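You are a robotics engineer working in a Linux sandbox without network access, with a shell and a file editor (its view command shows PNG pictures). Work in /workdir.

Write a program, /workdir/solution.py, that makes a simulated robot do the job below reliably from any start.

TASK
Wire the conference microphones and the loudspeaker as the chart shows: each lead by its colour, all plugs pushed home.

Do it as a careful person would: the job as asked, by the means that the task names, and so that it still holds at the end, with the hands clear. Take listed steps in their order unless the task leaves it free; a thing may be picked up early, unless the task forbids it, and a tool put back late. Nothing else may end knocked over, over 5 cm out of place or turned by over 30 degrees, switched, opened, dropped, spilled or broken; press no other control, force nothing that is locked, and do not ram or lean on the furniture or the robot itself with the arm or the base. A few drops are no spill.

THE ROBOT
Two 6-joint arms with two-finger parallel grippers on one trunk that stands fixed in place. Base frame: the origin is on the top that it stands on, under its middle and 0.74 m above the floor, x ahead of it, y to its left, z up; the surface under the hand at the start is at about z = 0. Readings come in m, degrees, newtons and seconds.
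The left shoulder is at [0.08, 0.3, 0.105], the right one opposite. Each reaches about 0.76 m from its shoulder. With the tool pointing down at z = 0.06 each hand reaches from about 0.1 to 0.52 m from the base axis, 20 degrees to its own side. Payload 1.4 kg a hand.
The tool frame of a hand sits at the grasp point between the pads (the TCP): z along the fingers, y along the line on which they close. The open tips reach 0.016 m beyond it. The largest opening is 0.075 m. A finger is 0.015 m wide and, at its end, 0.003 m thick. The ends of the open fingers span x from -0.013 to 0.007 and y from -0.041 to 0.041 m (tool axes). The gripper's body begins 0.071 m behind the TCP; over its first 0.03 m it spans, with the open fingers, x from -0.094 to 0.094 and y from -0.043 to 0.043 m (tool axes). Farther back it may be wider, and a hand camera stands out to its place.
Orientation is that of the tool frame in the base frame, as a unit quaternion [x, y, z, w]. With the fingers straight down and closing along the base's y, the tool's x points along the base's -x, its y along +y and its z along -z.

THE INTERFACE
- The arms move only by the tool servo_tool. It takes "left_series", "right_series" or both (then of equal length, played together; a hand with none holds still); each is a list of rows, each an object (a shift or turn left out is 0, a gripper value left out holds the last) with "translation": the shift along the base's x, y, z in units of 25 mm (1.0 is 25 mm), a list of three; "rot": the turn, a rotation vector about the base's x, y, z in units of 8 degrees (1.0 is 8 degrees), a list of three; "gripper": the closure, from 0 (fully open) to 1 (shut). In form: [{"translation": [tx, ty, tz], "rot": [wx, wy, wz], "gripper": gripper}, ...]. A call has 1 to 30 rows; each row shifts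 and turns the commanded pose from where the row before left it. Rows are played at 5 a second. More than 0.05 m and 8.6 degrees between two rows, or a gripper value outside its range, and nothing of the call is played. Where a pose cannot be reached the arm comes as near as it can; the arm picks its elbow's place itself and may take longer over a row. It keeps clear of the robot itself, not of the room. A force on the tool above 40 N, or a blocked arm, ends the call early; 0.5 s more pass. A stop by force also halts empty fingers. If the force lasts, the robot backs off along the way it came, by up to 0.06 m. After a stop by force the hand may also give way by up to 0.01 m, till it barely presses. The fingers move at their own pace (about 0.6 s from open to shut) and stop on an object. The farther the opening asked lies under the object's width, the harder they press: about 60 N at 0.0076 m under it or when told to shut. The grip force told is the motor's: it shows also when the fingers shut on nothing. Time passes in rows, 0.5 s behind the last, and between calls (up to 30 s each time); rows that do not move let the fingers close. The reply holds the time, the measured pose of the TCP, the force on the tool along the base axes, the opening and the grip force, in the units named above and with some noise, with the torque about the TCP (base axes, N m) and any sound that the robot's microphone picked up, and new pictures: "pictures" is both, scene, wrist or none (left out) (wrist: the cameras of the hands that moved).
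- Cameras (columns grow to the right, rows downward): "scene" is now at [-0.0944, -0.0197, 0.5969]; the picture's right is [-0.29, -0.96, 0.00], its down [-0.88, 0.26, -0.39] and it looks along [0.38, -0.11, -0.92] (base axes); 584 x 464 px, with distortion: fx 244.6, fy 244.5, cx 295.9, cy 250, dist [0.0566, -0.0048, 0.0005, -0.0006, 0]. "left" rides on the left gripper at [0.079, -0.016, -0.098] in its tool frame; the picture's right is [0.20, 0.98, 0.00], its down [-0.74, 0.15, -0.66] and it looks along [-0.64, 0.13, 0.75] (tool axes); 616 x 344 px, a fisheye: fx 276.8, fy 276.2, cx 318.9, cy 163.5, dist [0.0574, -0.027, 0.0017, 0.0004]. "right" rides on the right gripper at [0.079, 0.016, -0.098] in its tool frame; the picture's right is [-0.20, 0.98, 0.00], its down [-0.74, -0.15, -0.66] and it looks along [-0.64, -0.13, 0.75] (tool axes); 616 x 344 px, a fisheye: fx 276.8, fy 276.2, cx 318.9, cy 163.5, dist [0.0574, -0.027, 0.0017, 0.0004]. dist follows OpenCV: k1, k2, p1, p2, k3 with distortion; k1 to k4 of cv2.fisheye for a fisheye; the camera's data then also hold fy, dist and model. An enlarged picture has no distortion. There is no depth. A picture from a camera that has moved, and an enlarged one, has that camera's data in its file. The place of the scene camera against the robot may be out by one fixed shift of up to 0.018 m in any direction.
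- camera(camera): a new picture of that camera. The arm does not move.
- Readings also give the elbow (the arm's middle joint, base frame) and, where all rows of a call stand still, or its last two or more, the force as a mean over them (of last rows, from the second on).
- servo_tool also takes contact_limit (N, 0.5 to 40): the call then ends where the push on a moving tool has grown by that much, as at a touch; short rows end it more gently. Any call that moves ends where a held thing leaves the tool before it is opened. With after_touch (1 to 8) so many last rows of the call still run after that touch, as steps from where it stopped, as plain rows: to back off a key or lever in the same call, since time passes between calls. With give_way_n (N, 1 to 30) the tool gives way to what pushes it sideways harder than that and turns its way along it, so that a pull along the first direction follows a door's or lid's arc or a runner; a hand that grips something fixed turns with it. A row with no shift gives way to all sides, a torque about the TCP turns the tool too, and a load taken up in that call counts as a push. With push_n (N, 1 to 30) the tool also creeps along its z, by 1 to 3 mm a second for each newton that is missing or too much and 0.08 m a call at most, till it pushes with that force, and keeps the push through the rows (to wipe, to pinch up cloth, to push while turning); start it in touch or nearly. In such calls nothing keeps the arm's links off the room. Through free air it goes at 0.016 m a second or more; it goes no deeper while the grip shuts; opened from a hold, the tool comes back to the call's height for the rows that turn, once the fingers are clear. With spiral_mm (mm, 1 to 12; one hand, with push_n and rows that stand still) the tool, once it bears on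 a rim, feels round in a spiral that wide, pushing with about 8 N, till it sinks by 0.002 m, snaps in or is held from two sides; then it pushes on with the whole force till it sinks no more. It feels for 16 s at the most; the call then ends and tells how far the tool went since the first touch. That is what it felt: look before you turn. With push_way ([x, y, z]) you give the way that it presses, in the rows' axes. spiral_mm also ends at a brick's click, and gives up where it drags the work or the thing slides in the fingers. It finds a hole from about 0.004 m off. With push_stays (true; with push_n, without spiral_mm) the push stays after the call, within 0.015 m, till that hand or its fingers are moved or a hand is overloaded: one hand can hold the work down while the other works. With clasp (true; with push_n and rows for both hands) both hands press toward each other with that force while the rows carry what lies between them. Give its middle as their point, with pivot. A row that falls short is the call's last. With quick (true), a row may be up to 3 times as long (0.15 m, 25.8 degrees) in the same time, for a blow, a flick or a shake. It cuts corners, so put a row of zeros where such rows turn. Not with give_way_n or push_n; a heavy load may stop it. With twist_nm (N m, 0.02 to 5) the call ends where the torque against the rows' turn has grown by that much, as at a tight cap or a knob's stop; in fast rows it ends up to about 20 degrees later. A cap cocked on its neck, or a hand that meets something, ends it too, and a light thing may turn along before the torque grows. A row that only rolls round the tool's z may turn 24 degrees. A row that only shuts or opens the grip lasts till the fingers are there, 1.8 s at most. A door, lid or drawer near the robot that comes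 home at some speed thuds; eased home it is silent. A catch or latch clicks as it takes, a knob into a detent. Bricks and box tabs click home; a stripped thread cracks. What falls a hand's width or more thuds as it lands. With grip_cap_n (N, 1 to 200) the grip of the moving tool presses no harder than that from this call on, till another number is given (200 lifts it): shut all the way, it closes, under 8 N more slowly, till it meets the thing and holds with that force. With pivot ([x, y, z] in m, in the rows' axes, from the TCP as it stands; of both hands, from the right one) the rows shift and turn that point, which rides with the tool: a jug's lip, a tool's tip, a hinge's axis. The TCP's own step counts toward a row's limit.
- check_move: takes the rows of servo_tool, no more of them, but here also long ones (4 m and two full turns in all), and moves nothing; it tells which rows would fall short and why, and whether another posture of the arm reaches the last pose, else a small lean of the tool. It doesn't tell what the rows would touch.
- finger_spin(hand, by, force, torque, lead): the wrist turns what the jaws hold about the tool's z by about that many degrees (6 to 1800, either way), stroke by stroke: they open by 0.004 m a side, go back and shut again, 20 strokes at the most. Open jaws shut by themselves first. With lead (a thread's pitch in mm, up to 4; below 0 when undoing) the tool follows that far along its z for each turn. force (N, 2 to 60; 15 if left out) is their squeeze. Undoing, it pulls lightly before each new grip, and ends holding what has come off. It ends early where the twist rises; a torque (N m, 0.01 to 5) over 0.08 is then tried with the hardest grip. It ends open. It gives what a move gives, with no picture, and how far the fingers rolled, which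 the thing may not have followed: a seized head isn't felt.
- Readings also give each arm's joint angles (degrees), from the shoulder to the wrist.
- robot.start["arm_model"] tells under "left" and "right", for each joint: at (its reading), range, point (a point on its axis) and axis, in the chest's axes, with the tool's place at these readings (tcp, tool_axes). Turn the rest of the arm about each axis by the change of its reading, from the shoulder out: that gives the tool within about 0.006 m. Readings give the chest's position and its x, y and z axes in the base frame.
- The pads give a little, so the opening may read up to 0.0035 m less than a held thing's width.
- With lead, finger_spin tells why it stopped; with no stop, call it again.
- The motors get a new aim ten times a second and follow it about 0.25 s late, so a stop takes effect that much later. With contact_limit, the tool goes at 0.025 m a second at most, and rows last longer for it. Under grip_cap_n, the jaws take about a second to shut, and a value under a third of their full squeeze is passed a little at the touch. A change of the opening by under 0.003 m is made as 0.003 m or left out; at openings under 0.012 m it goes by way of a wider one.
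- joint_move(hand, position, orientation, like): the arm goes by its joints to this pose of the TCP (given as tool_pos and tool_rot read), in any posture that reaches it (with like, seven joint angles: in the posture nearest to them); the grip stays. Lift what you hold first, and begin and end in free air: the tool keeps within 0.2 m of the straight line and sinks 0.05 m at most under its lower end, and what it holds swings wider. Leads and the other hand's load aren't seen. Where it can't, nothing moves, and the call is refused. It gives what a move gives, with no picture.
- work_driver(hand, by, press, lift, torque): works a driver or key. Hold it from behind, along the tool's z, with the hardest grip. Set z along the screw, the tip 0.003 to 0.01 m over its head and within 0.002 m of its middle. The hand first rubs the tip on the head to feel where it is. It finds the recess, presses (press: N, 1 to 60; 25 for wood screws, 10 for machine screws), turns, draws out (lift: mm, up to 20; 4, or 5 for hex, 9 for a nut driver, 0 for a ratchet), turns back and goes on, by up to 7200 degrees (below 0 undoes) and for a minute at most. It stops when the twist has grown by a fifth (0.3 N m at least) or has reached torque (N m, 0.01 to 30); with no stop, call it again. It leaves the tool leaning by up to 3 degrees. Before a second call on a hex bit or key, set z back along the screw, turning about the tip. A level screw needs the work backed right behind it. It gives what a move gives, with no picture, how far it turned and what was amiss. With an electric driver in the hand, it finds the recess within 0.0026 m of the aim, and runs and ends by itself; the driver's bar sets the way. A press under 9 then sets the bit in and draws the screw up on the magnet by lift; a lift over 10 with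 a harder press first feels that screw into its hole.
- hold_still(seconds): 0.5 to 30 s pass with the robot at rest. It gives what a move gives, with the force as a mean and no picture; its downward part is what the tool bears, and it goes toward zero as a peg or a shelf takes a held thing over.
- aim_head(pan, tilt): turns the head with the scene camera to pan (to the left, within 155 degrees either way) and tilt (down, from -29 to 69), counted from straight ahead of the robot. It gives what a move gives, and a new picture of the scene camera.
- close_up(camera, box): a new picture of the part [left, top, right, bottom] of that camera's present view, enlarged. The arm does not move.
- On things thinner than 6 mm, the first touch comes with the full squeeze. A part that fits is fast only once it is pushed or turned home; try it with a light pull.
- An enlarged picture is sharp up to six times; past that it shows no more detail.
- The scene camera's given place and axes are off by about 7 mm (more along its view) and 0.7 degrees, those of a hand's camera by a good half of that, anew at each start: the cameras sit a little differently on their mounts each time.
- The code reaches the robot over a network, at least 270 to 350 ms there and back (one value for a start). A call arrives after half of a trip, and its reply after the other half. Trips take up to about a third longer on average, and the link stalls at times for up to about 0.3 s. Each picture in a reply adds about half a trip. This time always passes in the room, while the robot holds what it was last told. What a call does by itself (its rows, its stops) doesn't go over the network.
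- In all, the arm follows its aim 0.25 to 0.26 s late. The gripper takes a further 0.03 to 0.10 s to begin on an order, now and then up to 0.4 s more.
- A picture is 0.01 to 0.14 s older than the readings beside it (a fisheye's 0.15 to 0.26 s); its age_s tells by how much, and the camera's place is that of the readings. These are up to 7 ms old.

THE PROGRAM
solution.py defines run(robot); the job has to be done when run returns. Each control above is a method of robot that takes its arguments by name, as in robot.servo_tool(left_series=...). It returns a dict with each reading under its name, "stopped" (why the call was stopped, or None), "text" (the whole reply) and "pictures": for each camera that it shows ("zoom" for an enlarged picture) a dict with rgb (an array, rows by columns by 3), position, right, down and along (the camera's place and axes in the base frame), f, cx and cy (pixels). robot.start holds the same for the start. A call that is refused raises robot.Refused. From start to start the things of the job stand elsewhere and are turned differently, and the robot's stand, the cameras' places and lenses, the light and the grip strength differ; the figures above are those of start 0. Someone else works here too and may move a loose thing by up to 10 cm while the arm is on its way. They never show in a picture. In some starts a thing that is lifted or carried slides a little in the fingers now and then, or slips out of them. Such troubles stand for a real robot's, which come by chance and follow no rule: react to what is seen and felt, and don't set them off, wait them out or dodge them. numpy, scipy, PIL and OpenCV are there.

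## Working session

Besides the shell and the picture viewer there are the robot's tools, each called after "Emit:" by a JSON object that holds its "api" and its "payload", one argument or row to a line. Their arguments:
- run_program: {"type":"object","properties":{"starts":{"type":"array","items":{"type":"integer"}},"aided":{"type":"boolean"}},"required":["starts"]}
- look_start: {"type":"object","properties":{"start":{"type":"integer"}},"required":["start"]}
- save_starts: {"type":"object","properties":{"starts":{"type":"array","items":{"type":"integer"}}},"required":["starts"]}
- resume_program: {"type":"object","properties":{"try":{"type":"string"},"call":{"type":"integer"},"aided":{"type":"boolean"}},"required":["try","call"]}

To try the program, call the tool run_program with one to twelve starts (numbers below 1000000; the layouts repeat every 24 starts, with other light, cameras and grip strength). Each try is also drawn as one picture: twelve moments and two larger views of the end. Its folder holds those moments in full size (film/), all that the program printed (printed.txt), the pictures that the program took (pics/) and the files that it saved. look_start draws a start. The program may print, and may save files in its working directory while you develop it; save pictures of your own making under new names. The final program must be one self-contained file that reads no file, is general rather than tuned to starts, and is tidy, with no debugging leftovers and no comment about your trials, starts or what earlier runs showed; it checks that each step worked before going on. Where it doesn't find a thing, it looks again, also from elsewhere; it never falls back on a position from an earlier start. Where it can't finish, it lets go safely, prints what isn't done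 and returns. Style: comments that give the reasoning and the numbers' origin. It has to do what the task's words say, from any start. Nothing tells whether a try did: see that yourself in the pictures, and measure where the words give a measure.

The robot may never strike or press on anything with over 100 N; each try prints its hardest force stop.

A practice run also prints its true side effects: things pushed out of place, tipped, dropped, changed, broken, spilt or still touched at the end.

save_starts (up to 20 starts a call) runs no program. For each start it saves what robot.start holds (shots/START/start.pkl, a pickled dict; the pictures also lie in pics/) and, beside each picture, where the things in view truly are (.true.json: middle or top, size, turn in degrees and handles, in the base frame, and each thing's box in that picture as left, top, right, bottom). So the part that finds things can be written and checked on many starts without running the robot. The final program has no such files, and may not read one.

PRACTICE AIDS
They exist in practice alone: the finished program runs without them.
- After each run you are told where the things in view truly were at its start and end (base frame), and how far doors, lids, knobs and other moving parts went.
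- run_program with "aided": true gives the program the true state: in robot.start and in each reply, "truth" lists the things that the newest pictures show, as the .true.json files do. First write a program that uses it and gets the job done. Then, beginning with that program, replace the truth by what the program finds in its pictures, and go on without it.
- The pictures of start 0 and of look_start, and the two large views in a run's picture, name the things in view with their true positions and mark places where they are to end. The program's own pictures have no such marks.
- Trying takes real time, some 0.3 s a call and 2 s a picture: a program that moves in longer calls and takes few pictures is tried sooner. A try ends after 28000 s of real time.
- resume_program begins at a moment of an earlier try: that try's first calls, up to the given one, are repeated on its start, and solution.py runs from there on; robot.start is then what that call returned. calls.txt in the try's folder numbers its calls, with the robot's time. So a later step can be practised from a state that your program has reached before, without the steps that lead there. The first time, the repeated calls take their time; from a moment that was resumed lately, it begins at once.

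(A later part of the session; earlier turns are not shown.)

View /workdir/runs/038_start128/film.png

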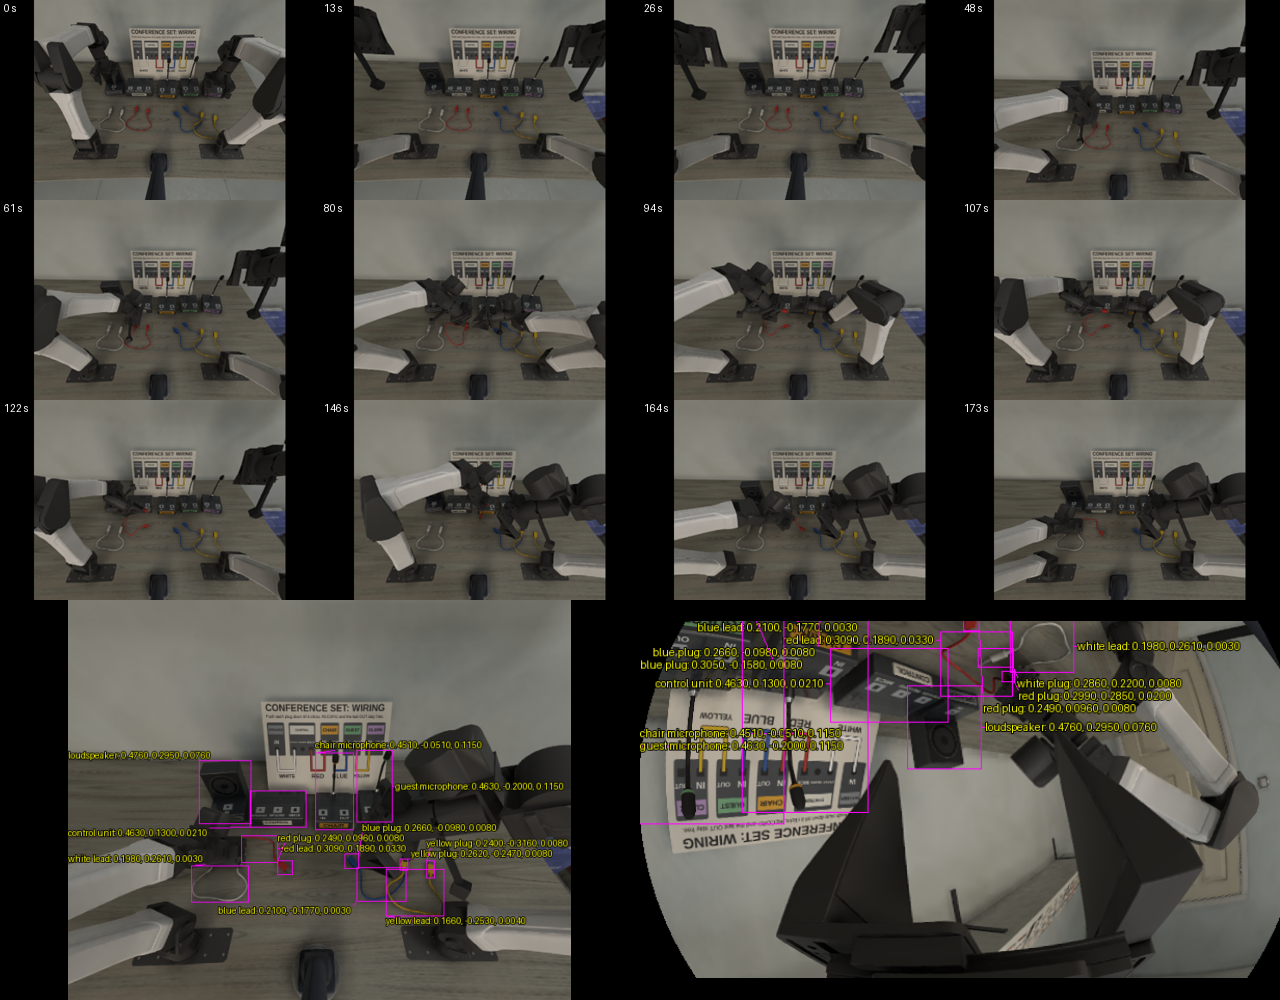

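View /workdir/runs/038_start128/side.png

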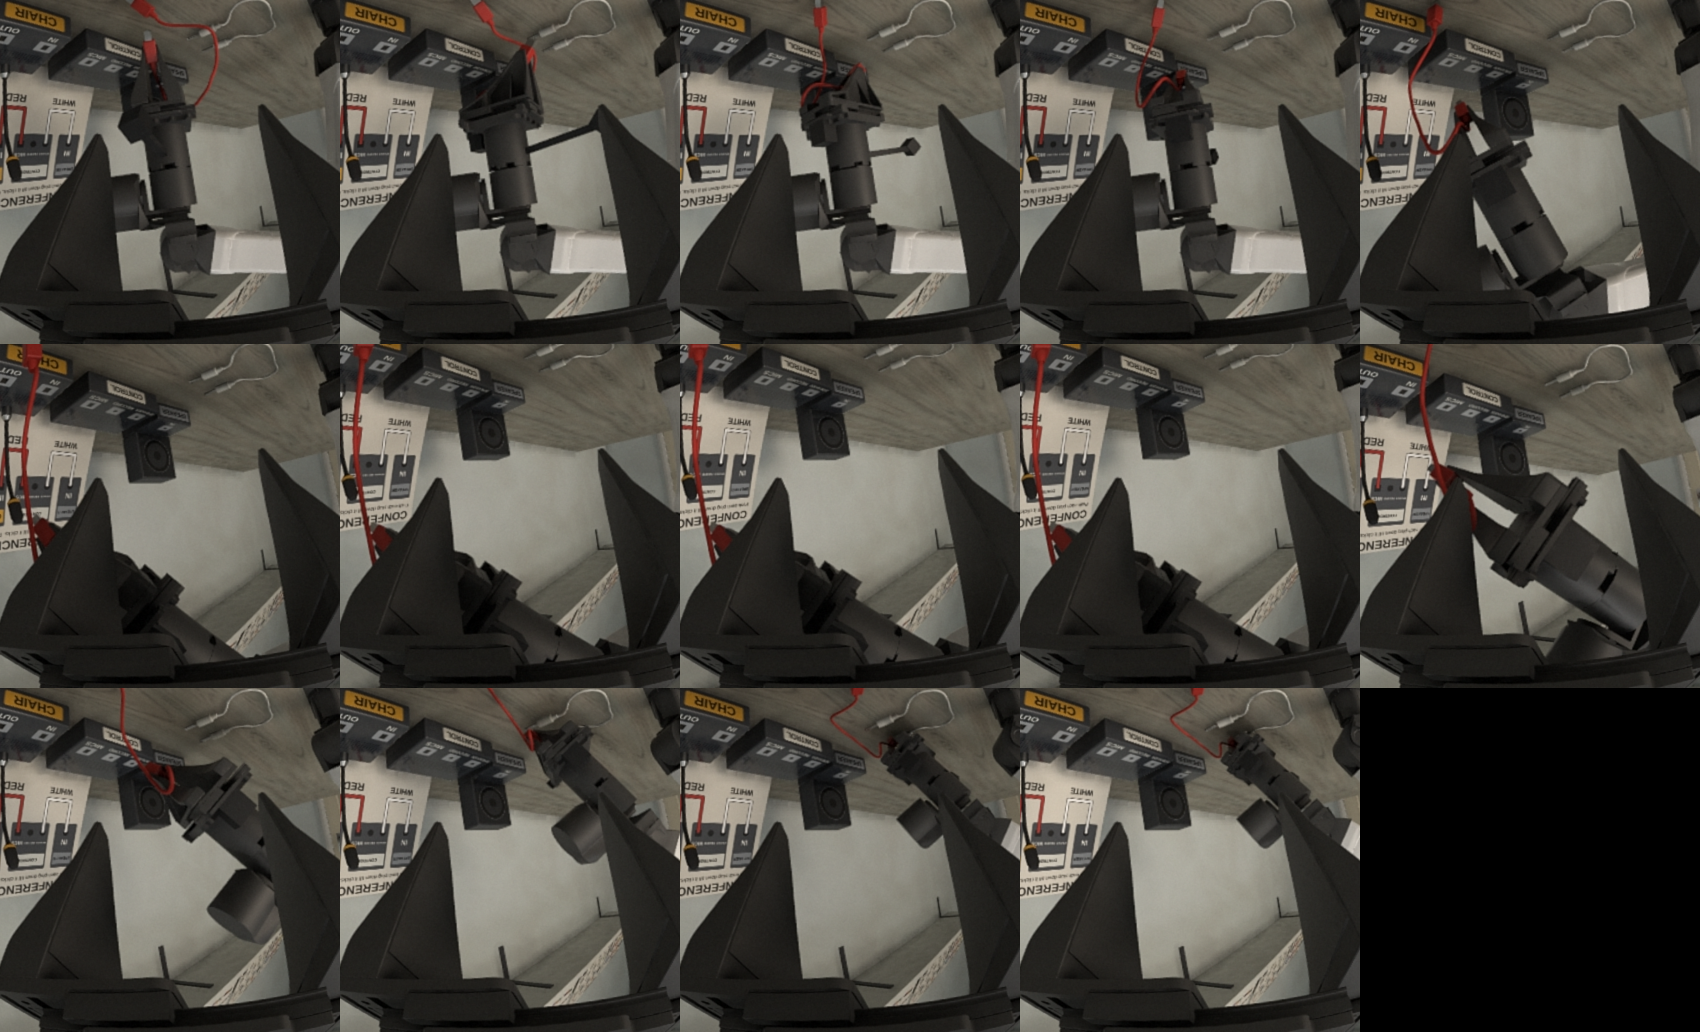

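```bash
cd /workdir && wc -l src/*.py && cat src/90_job.py
```

```text
   130 src/00_head.py
   145 src/10_arm.py
   174 src/20_rig.py
   100 src/30_view.py
   314 src/40_fit.py
   139 src/50_units.py
    56 src/55_chart.py
   120 src/60_bench.py
   417 src/70_plan.py
   113 src/80_sight.py
   280 src/85_hands.py
   142 src/87_plugging.py
   194 src/90_job.py
  2324 total
# ------------------------------------------------------------------------------------------------
# The job
# ------------------------------------------------------------------------------------------------

TRIES = 10  # for each lead; after half of them the other leads get their turn first


class Lead:
    """One try at plugging in those ends of a lead that are still loose."""

    def __init__(self, job, colour):
        self.rig, self.bench, self.lookout, self.hands = job.rig, job.bench, job.lookout, job.hands
        self.plug = self.hands.plug = Plug(colour)
        self.sockets = job.sockets(colour)
        self.bench.whim = min(job.tries[colour], 4)
        middle = np.mean([self.bench.socket(key)[:3, 3] for key in self.sockets], 0)
        self.front = np.r_[middle[:2] - 0.12 * self.bench.row[:2, X], PLUG_RADIUS]  # on the table
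        self.note_anchor()

    def note_anchor(self):
        self.hands.anchor = next((place(self.bench.socket(key) @ SEATED, TAIL)
                                  for key in self.sockets if key in self.bench.plugged), None)

    def empty_sockets(self, worker):
        """That nearer the helper comes first: the hands will have to meet within a cable of it."""
        return sorted((key for key in self.sockets if key not in self.bench.plugged),
                      key=lambda key: length(self.bench.socket(key)[:3, 3] - ARM_BASE[OTHER[worker]]))

    def pick_up(self, poses, onward):
        """Pick up one of some plugs; `onward` gives the cost of going on, by hand and part."""
        def plan(hand, pose):
            bench = self.bench.beside(self.rig.balls(OTHER[hand]))
            return plan_pick(bench, hand, self.plug, pose, onward[hand])

        if not poses:
            raise Setback(f"no loose {self.plug.colour} plug is in sight")
        pick = cheapest(plan(hand, pose) for hand in onward for pose in poses)
        if pick.cost == np.inf:
            raise Setback(f"the {self.plug.colour} plug cannot be got at")
        self.lookout.duds.append(pick.pose[:3, 3])
        part = self.hands.pick(pick, plan)
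        self.lookout.duds.pop()
        return pick.hand, part

    def fetch(self):
        """Bring a plug into a hand that reaches the sockets, gripped for plugging; gives that hand."""
        bench, hands, plug = self.bench, self.hands, self.plug
        costs = {hand: bench.whim * RANDOM.random() + sum(plan_plugging(bench, hand, plug, key)[0]
                                                          for key in self.empty_sockets(hand))
                 for hand in HANDS}
        detour = DETOUR + min(costs.values())
        poses = self.lookout.loose_plugs(plug, self.front, 2 if hands.anchor is None else 1)
        hand, part = self.pick_up(poses, {
            hand: {"body": min(costs[hand], detour), "nose": costs[OTHER[hand]] + 1, "boot": detour}
            for hand in HANDS})
        if part == "nose":
            self.hand_over(OTHER[hand])
            return OTHER[hand]
        if part == "boot" or costs[hand] > detour:
            raise Setback(f"the {plug.colour} plug has to be laid down better first")
        self.regrip(hand)
        return hand

    def final_grasp(self, worker):
        return plan_plugging(self.bench, worker, self.plug, self.empty_sockets(worker)[0])[1]

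    def meeting(self, worker, vice, roll=0):
        """Where the worker can take a plug for plugging from the helper's grasp, the `vice`."""
        hold = turn(X, roll) @ self.final_grasp(worker)
        return plan_meeting(self.bench, self.plug, worker, hold, vice, self.hands.anchor, self.front)

    def regrip(self, worker):
        """The worker, who holds a plug by its body, has the helper hold it and takes it anew."""
        hands, final = self.hands, self.final_grasp(worker)
        hands.pass_to(OTHER[worker], "nose", lambda hold: plan_regrip(
            self.bench, self.plug, worker, hold, final, hands.anchor, self.front))
        hands.pass_to(worker, "body", partial(self.meeting, worker))
        hands.rest(OTHER[worker])

    def hand_over(self, worker):
        """The helper, who has picked a plug up by its nose, gives it to the worker.

        If the helper's fingers are in the way of the plug's wide faces, it takes another round.
        """
        hands, helper = self.hands, OTHER[worker]
        if self.meeting(worker, inverse(hands.held[helper])).cost < 4:
            hands.pass_to(worker, "body", partial(self.meeting, worker))
            hands.rest(helper)
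        else:
            hands.pass_to(worker, "body", partial(self.meeting, worker, roll=90 * DEG))
            self.regrip(worker)

    def fetch_far_end(self, worker):
        """Bring the other plug into the helper's hand.

        Left loose, it would be dragged up against the units, where no hand gets at it.
        """
        hands, helper = self.hands, OTHER[worker]
        hands.clear(helper)
        hands.check_hold(worker, hand_view(self.rig, worker, 0.45, 0.15))
        spot = hands.lay_out(worker)
        self.pick_up(self.lookout.loose_plugs(self.plug, spot, 1, further=0), {helper: {"nose": 0}})

    def carry_both(self, plugging):
        worker, helper = plugging.hand, OTHER[plugging.hand]
        waiting = plan_waiting(self.bench, helper, self.hands.held[helper], plugging.key,
                               plugging.tool_for(0, 0, 0))
        self.hands.travel({worker: nearest_joints(worker, plugging.lookout(0)),
                           helper: nearest_joints(helper, waiting)})

    def plug_last(self, worker):
        key, = self.empty_sockets(worker)
        away = (self.bench.socket(key)[:3, 3] - self.hands.anchor) @ self.bench.row[:3, Y]
        Plugging(self.hands, worker, key).run(np.sign(away))

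    def connect(self):
        worker = self.fetch()
        if self.hands.anchor is None:
            persist(self.fetch_far_end, worker, tries=5, recover=self.bench.vary)
            plugging = Plugging(self.hands, worker, self.empty_sockets(worker)[0])
            persist(self.carry_both, plugging, recover=self.bench.vary)
            plugging.run(0)
            self.note_anchor()
            persist(self.hands.rest, worker)
            self.hand_over(worker)
        persist(self.plug_last, worker, recover=partial(self.regrip, worker))

    def tidy_up(self):
        """Lay down what is still held, and fold the arms."""
        rig, hands = self.rig, self.hands
        holding = [hand for hand in hands.held if rig.opening(hand) > 2 * MM]
        if gap(rig.tool("left"), rig.tool("right"))[0] < 0.07:  # both hold the same plug
            holding = holding[:1]
        for hand in sorted(HANDS, key=lambda hand: hand in holding):
            if hand in holding:
                with suppress(Setback):
                    hands.lay_down(hand, self.front)
            hands.clear(hand)


class Job:
    def __init__(self, robot):
        self.rig, self.bench = Rig(robot), Bench()
        self.lookout, self.hands = Lookout(self.rig, self.bench), Hands(self.rig, self.bench)
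        self.wiring = {}  # (unit, socket) -> colour
        self.tries = Counter()  # by colour

    def prepare(self):
        for hand in HANDS:
            persist(self.hands.fold, hand)
        for hand in HANDS:
            persist(self.hands.calibrate, hand)
        persist(self.lookout.find_units)
        self.wiring = persist(self.lookout.read_chart)

    def sockets(self, colour):
        return [key for key in self.wiring if self.wiring[key] == colour]

    def missing(self):
        return [key for key in self.wiring if key not in self.bench.plugged]

    def rank(self, colour):
        """The middle leads come first, which clears the table where the hands meet."""
        return (self.tries[colour] // (TRIES // 2),
                sum(length(self.bench.socket(key)[:2, 3] - BETWEEN_ARMS)
                    for key in self.sockets(colour)))

    def work(self):
        while True:
            for unit in self.bench.units.values():
                self.lookout.review(unit)
            colour = min((self.wiring[key] for key in self.missing()), key=self.rank, default=None)
            if colour is None or self.tries[colour] == TRIES:
                return
            lead = Lead(self, colour)
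            try:
                lead.connect()
            except Setback as setback:
                print(f"Setback with the {colour} lead: {setback}")
            self.tries[colour] += 1
            persist(lead.tidy_up)


def run(robot):
    job = Job(robot)
    try:
        job.prepare()
        job.work()
    except Setback as setback:
        print(f"Cannot go on: {setback}")
    if not job.wiring:
        print("Not done: no lead is plugged in")
    for key in job.missing():
        print(f"Not done: the {job.wiring[key]} lead is not in {' '.join(key)}")
```

```bash
cd /workdir && cat src/85_hands.py
```

```text
# ------------------------------------------------------------------------------------------------
# Handling a plug
# ------------------------------------------------------------------------------------------------

# What the shut jaws read on each part, in mm: across the plug's y, across its z, and how far a
# reading may be from that.  The pads give by about a millimetre.
FLAT_WIDTHS = {"body": (16.0, 14.1, 1.6), "nose": (10.5, 7.0, 1.6), "boot": (7.0, 7.0, 4.0)}
ROUND_WIDTHS = {"body": (13.5, 13.5, 1.8), "nose": (5.2, 5.2, 1.6), "boot": (7.0, 7.0, 4.0)}


def turned_like(pose, other, angles):
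    """A plug's pose, rolled by that one of some angles which brings it nearest to another."""
    options = pose @ turn(X, np.array(angles) * DEG)
    return options[(options[:, :3, :3] * other[:3, :3]).sum((1, 2)).argmax()]


def squared(held, angles):
    """A plug's pose in the tool frame after the jaws have centred it and squared it up."""
    pitch = np.arctan2(-held[Z, X], held[X, X])
    return turned_like(shift(held[X, 3], 0, held[Z, 3]) @ turn(Y, pitch), held, angles)


class Hands:
    def __init__(self, rig, bench):
        self.rig, self.bench = rig, bench
        self.plug = None  # the shape that is being handled
        self.anchor = None  # where its cable is fast, if the other end is in
        self.held = {}  # hand -> the plug's pose in its tool frame
        self.engaged = set()  # the hands whose fingers are round the plug, open or shut
        self.mismatch = dict.fromkeys(HANDS, np.zeros(3))  # how far off a hand finds the other

    # -- moving ----------------------------------------------------------------------------------

    def fold(self, hand):
        """Lift a hand from where it starts and fold the arm, before anything is known of the room."""
        rig = self.rig
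        tool, q = rig.tool(hand), rig.joints(hand)
        out = length(tool[:2, 3] - ARM_BASE[hand][:2])
        rig.visit(hand, [rest_joints(q[0], out, min(tool[Z, 3] + 0.06, 0.3), 12 * DEG),
                         rest_joints(q[0], out, 0.3, 40 * DEG), rest_joints()])

    def calibrate(self, hand):
        """Find how the camera sits on a hand, against one background after another."""
        rig = self.rig
        for pitch, yaw in ((58, 0), (72, 0), (50, 0), (85, 0), (65, 20), (65, -20)):
            rig.visit(hand, [rest_joints(yaw * DEG, 0.24, 0.37, pitch * DEG)], opening=FULL_OPENING)
            backdrop = hand_view(rig, hand, 0.27, 0.07)
            sightings = []
            for opening in (0.04, 0.012):
                opening = rig.grip(hand, opening)
                view = hand_view(rig, hand, 0.27, 0.07)
                sightings.append((view, rig.tool(hand), opening, fingertip_pixels(view, backdrop)))
            rig.grip(hand, FULL_OPENING)
            fix = None if any(s[-1] is None for s in sightings) else fit_mount(sightings)
            if fix is not None:
                rig.mount[hand] = fix @ rig.mount[hand]
                rig.visit(hand, [rest_joints()])
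                return
        raise Setback(f"the {hand} camera does not show its fingertips")

    def tails(self, tools):
        """Where the cable leaves those plugs that are fast, with the hands at some tool poses."""
        tails = [place(tools[hand] @ self.held[hand], TAIL) for hand in tools if hand in self.held]
        return tails if self.anchor is None else [*tails, self.anchor]

    def travel(self, goals, opening=None):
        """Go to joint angles (by hand) on a free way; with a plug, slowly and within its cable."""
        rig = self.rig
        now = {hand: rig.joints(hand) for hand in HANDS}
        carrying = any(hand in self.held for hand in goals)

        def by_hand(postures):
            return dict(zip(goals, np.swapaxes(postures, 0, 1)))

        def room(postures):
            q = now | by_hand(postures)
            balls = {hand: rig.balls(hand, q[hand]) for hand in HANDS}
            tools = {hand: tool_pose(hand, q[hand]) for hand in HANDS}
            tails, gaps = self.tails(tools), [ball_clearance(*balls.values())]
            for hand in goals:
                gaps += [self.bench.clearance(balls[hand]), foot_clearance(hand, tools[hand])]
                if carrying and len(tails) == 2:  # the cable must not get caught behind the camera
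                    gaps += [LEASH + 0.04 - length(np.subtract(*tails)),
                             line_clearance(tools[hand], *tails) + 0.02]
            return np.min(gaps, 0)

        start, goal = (np.array([each[hand] for hand in goals]) for each in (now, goals))
        if np.abs(goal - start).max() > 1.5 * DEG:
            rig.follow(by_hand(plan_route(start, goal, room, 0.015 if carrying else 0.03)), opening)

    def move(self, hand, tool, opening=None):
        self.travel({hand: nearest_joints(hand, tool)}, opening)

    def stand_off(self, hand, tool):
        self.move(hand, tool @ STAND_OFF, LOOK_OPENING)

    def rest(self, hand):
        self.travel({hand: rest_joints()})

    def lay_out(self, hand):
        """Lift a lead clear of all others and lay it out straight; gives where its far end lands."""
        rig = self.rig
        tools, spot = plan_lay_out(self.bench, hand, self.plug)
        top, *stops = joints_for(hand, tools)
        if abs(top - rig.joints(hand))[-1] > 45 * DEG:
            before, after = plan_turn_about(self.bench, hand, rig.joints(hand), top)
            self.travel({hand: before})
            rig.visit(hand, [after], 0.015)
        self.travel({hand: top})
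        rig.call("hold_still", seconds=2)  # for the lead to stop swinging
        rig.visit(hand, stops, 0.015)
        return spot

    # -- gripping --------------------------------------------------------------------------------

    def look_at_plug(self, hand, guess, reach=0.012, enough=0.7, rolls=(0,)):
        """The plug's fit in a hand's camera, when it may be `reach` from a guess."""
        view, covers = hand_view(self.rig, hand, 0.3 + 5 * reach, 0.15), self.rig.finger_solids(hand)
        fits = [seek_plug(view, self.plug, guess @ turn(X, roll * DEG), covers, reach, enough)
                for roll in rolls]
        fit = max(fits, key=lambda fit: fit.support + 0.02 * (fit is fits[0]))
        if fit.support < 0.4 or gap(fit.pose, guess)[0] > reach + 0.025:
            raise Setback(f"the {hand} camera does not show the {self.plug.colour} plug")
        return fit

    def track(self, hand, before):
        """Look again after a short move.

        A poor fit, as with the cable right behind the plug, is mostly wrong in size and thus in
        distance.  That is therefore weighed against what the fit before has said.
        """
        fit = self.look_at_plug(hand, before.pose)
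        eye = (self.rig.tool(hand) @ self.rig.mount[hand])[:3, 3]
        ray = fit.pose[:3, 3] - eye
        doubt = 0.8 * ramp(before.support - fit.support, 0.03, 0.2)
        pose = shift(*doubt * ray * (length(before.pose[:3, 3] - eye) / length(ray) - 1)) @ fit.pose
        if np.any(np.greater(gap(before.pose, pose), (0.03, 40 * DEG))):
            raise Setback(f"the plug has moved away from the {hand} hand")
        return Fit(pose, max(fit.support, before.support - 0.04))

    def close_in(self, hand, seen, hold, opening=NEAR_OPENING):
        """Steer the open jaws round a plug that was `seen` from afar; gives its pose."""
        rig, tips = self.rig, shift(z=FINGERTIP[0, Z])
        self.engaged.add(hand)
        fit = Fit(seen.pose, seen.support - 0.15)
        for back, play in ((0.02, (5 * MM, 0.11 * opening, 6 * MM)), (0, (2 * MM, 3 * MM, 2 * MM))):
            for patience in (0.8, 1, 1.25, 1.5):
                if patience > 1:  # a fingertip that touches something would stick there
                    rig.glide(hand, fit.pose @ hold @ shift(z=-back - 8 * MM))
                rig.glide(hand, fit.pose @ hold @ shift(z=-back), opening=opening)
                fit = self.track(hand, fit)
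                miss = inverse(rig.tool(hand) @ tips) @ fit.pose @ hold @ shift(z=-back) @ tips
                miss = max(*np.abs(miss[:3, 3]) / play, length(to_vector(miss)[3:]) / (6 * DEG))
                if miss < patience:
                    break
            if miss > 2.2:
                raise Setback(f"the {hand} hand does not get to the plug")
        return fit.pose

    def take(self, hand, pose, part):
        """Shut the jaws on a part of the plug; their opening shows which way round it is."""
        rig = self.rig
        held = inverse(rig.tool(hand)) @ pose
        width = rig.grip(hand, 0.0) / MM
        *widths, leeway = (ROUND_WIDTHS if self.plug.is_round else FLAT_WIDTHS)[part]
        off = np.abs(width - np.array(widths))
        if off.min() > leeway:
            raise Setback(f"the {hand} hand shut on {width:.1f} mm, not on a plug's {part}")
        self.hold(hand, squared(held, [90 * k for k in range(4) if off[k % 2] == off.min()]))

    def hold(self, hand, held):
        self.held[hand] = held
        axis = place(held, grid(np.linspace(-0.03, self.plug.tip - 0.005, 7), 0, 0))
        self.rig.load[hand] = np.c_[axis, np.full(len(axis), PLUG_RADIUS)]

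    def check_grip(self, hand):
        if hand not in self.held or self.rig.opening(hand) < 2 * MM:
            raise Setback(f"the {hand} hand no longer holds the {self.plug.colour} plug")

    def check_hold(self, hand, view):
        """Follow a plug that has slid in the jaws: along the pads, or turning between them.

        Its own cable, or a glint, can draw a fit aside, so the pose from the time of the grip is
        kept unless another one fits clearly better.
        """
        self.check_grip(hand)
        tool, covers = self.rig.tool(hand), self.rig.finger_solids(hand)
        pose = tool @ self.held[hand]
        fit = fit_outline(view, self.plug, pose, (0.01, 0.1, 0.01, 0.01, 0.01, 0.01), 0, covers,
                          axes=tool)
        if fit.support < 0.85:
            pads = tool @ shift(z=0.01)
            turned = pads @ turn(Y, np.array([0, -15, 15, -30, 30]) * DEG) @ inverse(pads) @ pose
            slid = locate(view, self.plug, turned, (2, 0.1, 2, 0.01, 2, 0.01), 0.009, covers, tool)
            if slid.support > max(fit.support + 0.1, 0.6):
                fit = slid
                self.hold(hand, inverse(tool) @ slid.pose)
        if fit.support < 0.3:
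            raise Setback(f"the {self.plug.colour} plug is no longer in place in the fingers")

    def let_go(self, hand, opening=NEAR_OPENING):
        """Open the jaws and draw them straight back."""
        rig = self.rig
        if rig.opening(hand) < opening - 10 * MM:
            rig.grip(hand, opening)
        self.held.pop(hand, None)
        self.engaged.discard(hand)
        rig.load[hand] = NO_LOAD
        path = joints_for(hand, rig.tool(hand) @ shift(z=np.linspace(-0.01, -0.06, 6)))
        path = path[np.abs(path - path[0]).max(1) < 35 * DEG]  # a wrist swayed far would swing round
        with suppress(Setback):  # the way on is planned from wherever the hand gets to
            rig.follow({hand: np.clip(path, JOINT_LOW, JOINT_HIGH)})

    def clear(self, hand):
        if hand in self.engaged:
            self.let_go(hand)
        self.rest(hand)

    def lay_down(self, hand, near):
        rig, other = self.rig, OTHER[hand]
        tool = plan_lay_down(self.bench.beside(rig.balls(other)), hand, self.plug, self.held[hand],
                             near, *self.tails({other: rig.tool(other)}))
        self.move(hand, shift(z=0.03) @ tool)
        rig.glide(hand, tool, 0.005)
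        self.let_go(hand)

    def pick(self, pick, plan):
        """Pick up a plug.  If from close by it proves to lie otherwise, `plan` makes a new pick."""
        rig, hand = self.rig, pick.hand
        rolls = (0,) if self.plug.is_round else (0, 90)  # the head camera cannot tell these apart
        for _ in range(3):
            self.stand_off(hand, pick.pose @ pick.grasp)
            seen = self.look_at_plug(hand, pick.pose, 0.035, 0.8, rolls)
            if gap(seen.pose, pick.pose)[1] < 16 * DEG:
                break
            pose = shift(*(pick.pose - seen.pose)[:3, 3]) @ seen.pose
            pose[Z, 3] -= min(place(pose, self.plug.corners)[:, Z].min(), 0)
            pick = plan(hand, pose)
            if pick.cost == np.inf:
                raise Setback(f"the {hand} hand cannot get at the {self.plug.colour} plug")
        seen = self.close_in(hand, seen, pick.grasp, pick.opening)
        self.take(hand, seen, pick.part)
        if gap(seen, pick.pose)[0] < 0.035:  # else somebody has moved it
            self.bench.correct((seen - pick.pose)[:3, 3] * [0.3, 0.3, 0])
        rig.glide(hand, shift(z=0.05) @ rig.tool(hand))
        return pick.part

    def pass_to(self, taker, part, plan):
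        """One hand takes the plug from the other; `plan` gives the meeting for the giver's grasp."""
        rig, giver = self.rig, OTHER[taker]

        def meet():
            self.check_grip(giver)
            meeting = plan(inverse(self.held[giver]))
            if meeting.cost == np.inf:
                raise Setback("the hands cannot meet")
            held = turned_like(self.held[giver], inverse(meeting.grasps[giver]), self.plug.alike)
            self.move(giver, meeting.pose @ inverse(held))
            pose = rig.tool(giver) @ held
            guess = shift(*self.mismatch[taker]) @ pose
            self.stand_off(taker, guess @ meeting.grasps[taker])
            self.plug.jaws = rig.finger_solids(giver, inverse(held))
            try:
                seen = self.look_at_plug(taker, guess, 0.035)
                seen = self.close_in(taker, seen, meeting.grasps[taker])
            finally:
                self.plug.jaws = ()
            self.take(taker, seen, part)
            error = 0.8 * (seen - pose)[:3, 3]
            self.mismatch = {taker: error, giver: -error}

        def recover():
            self.clear(taker)
            self.check_grip(giver)
            with suppress(Setback):  # a plug that is held by its nose may be hidden by the fingers
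                self.check_hold(giver, hand_view(rig, giver, 0.45, 0.15))
            self.bench.vary()

        persist(meet, recover=recover)
        self.let_go(giver)
```

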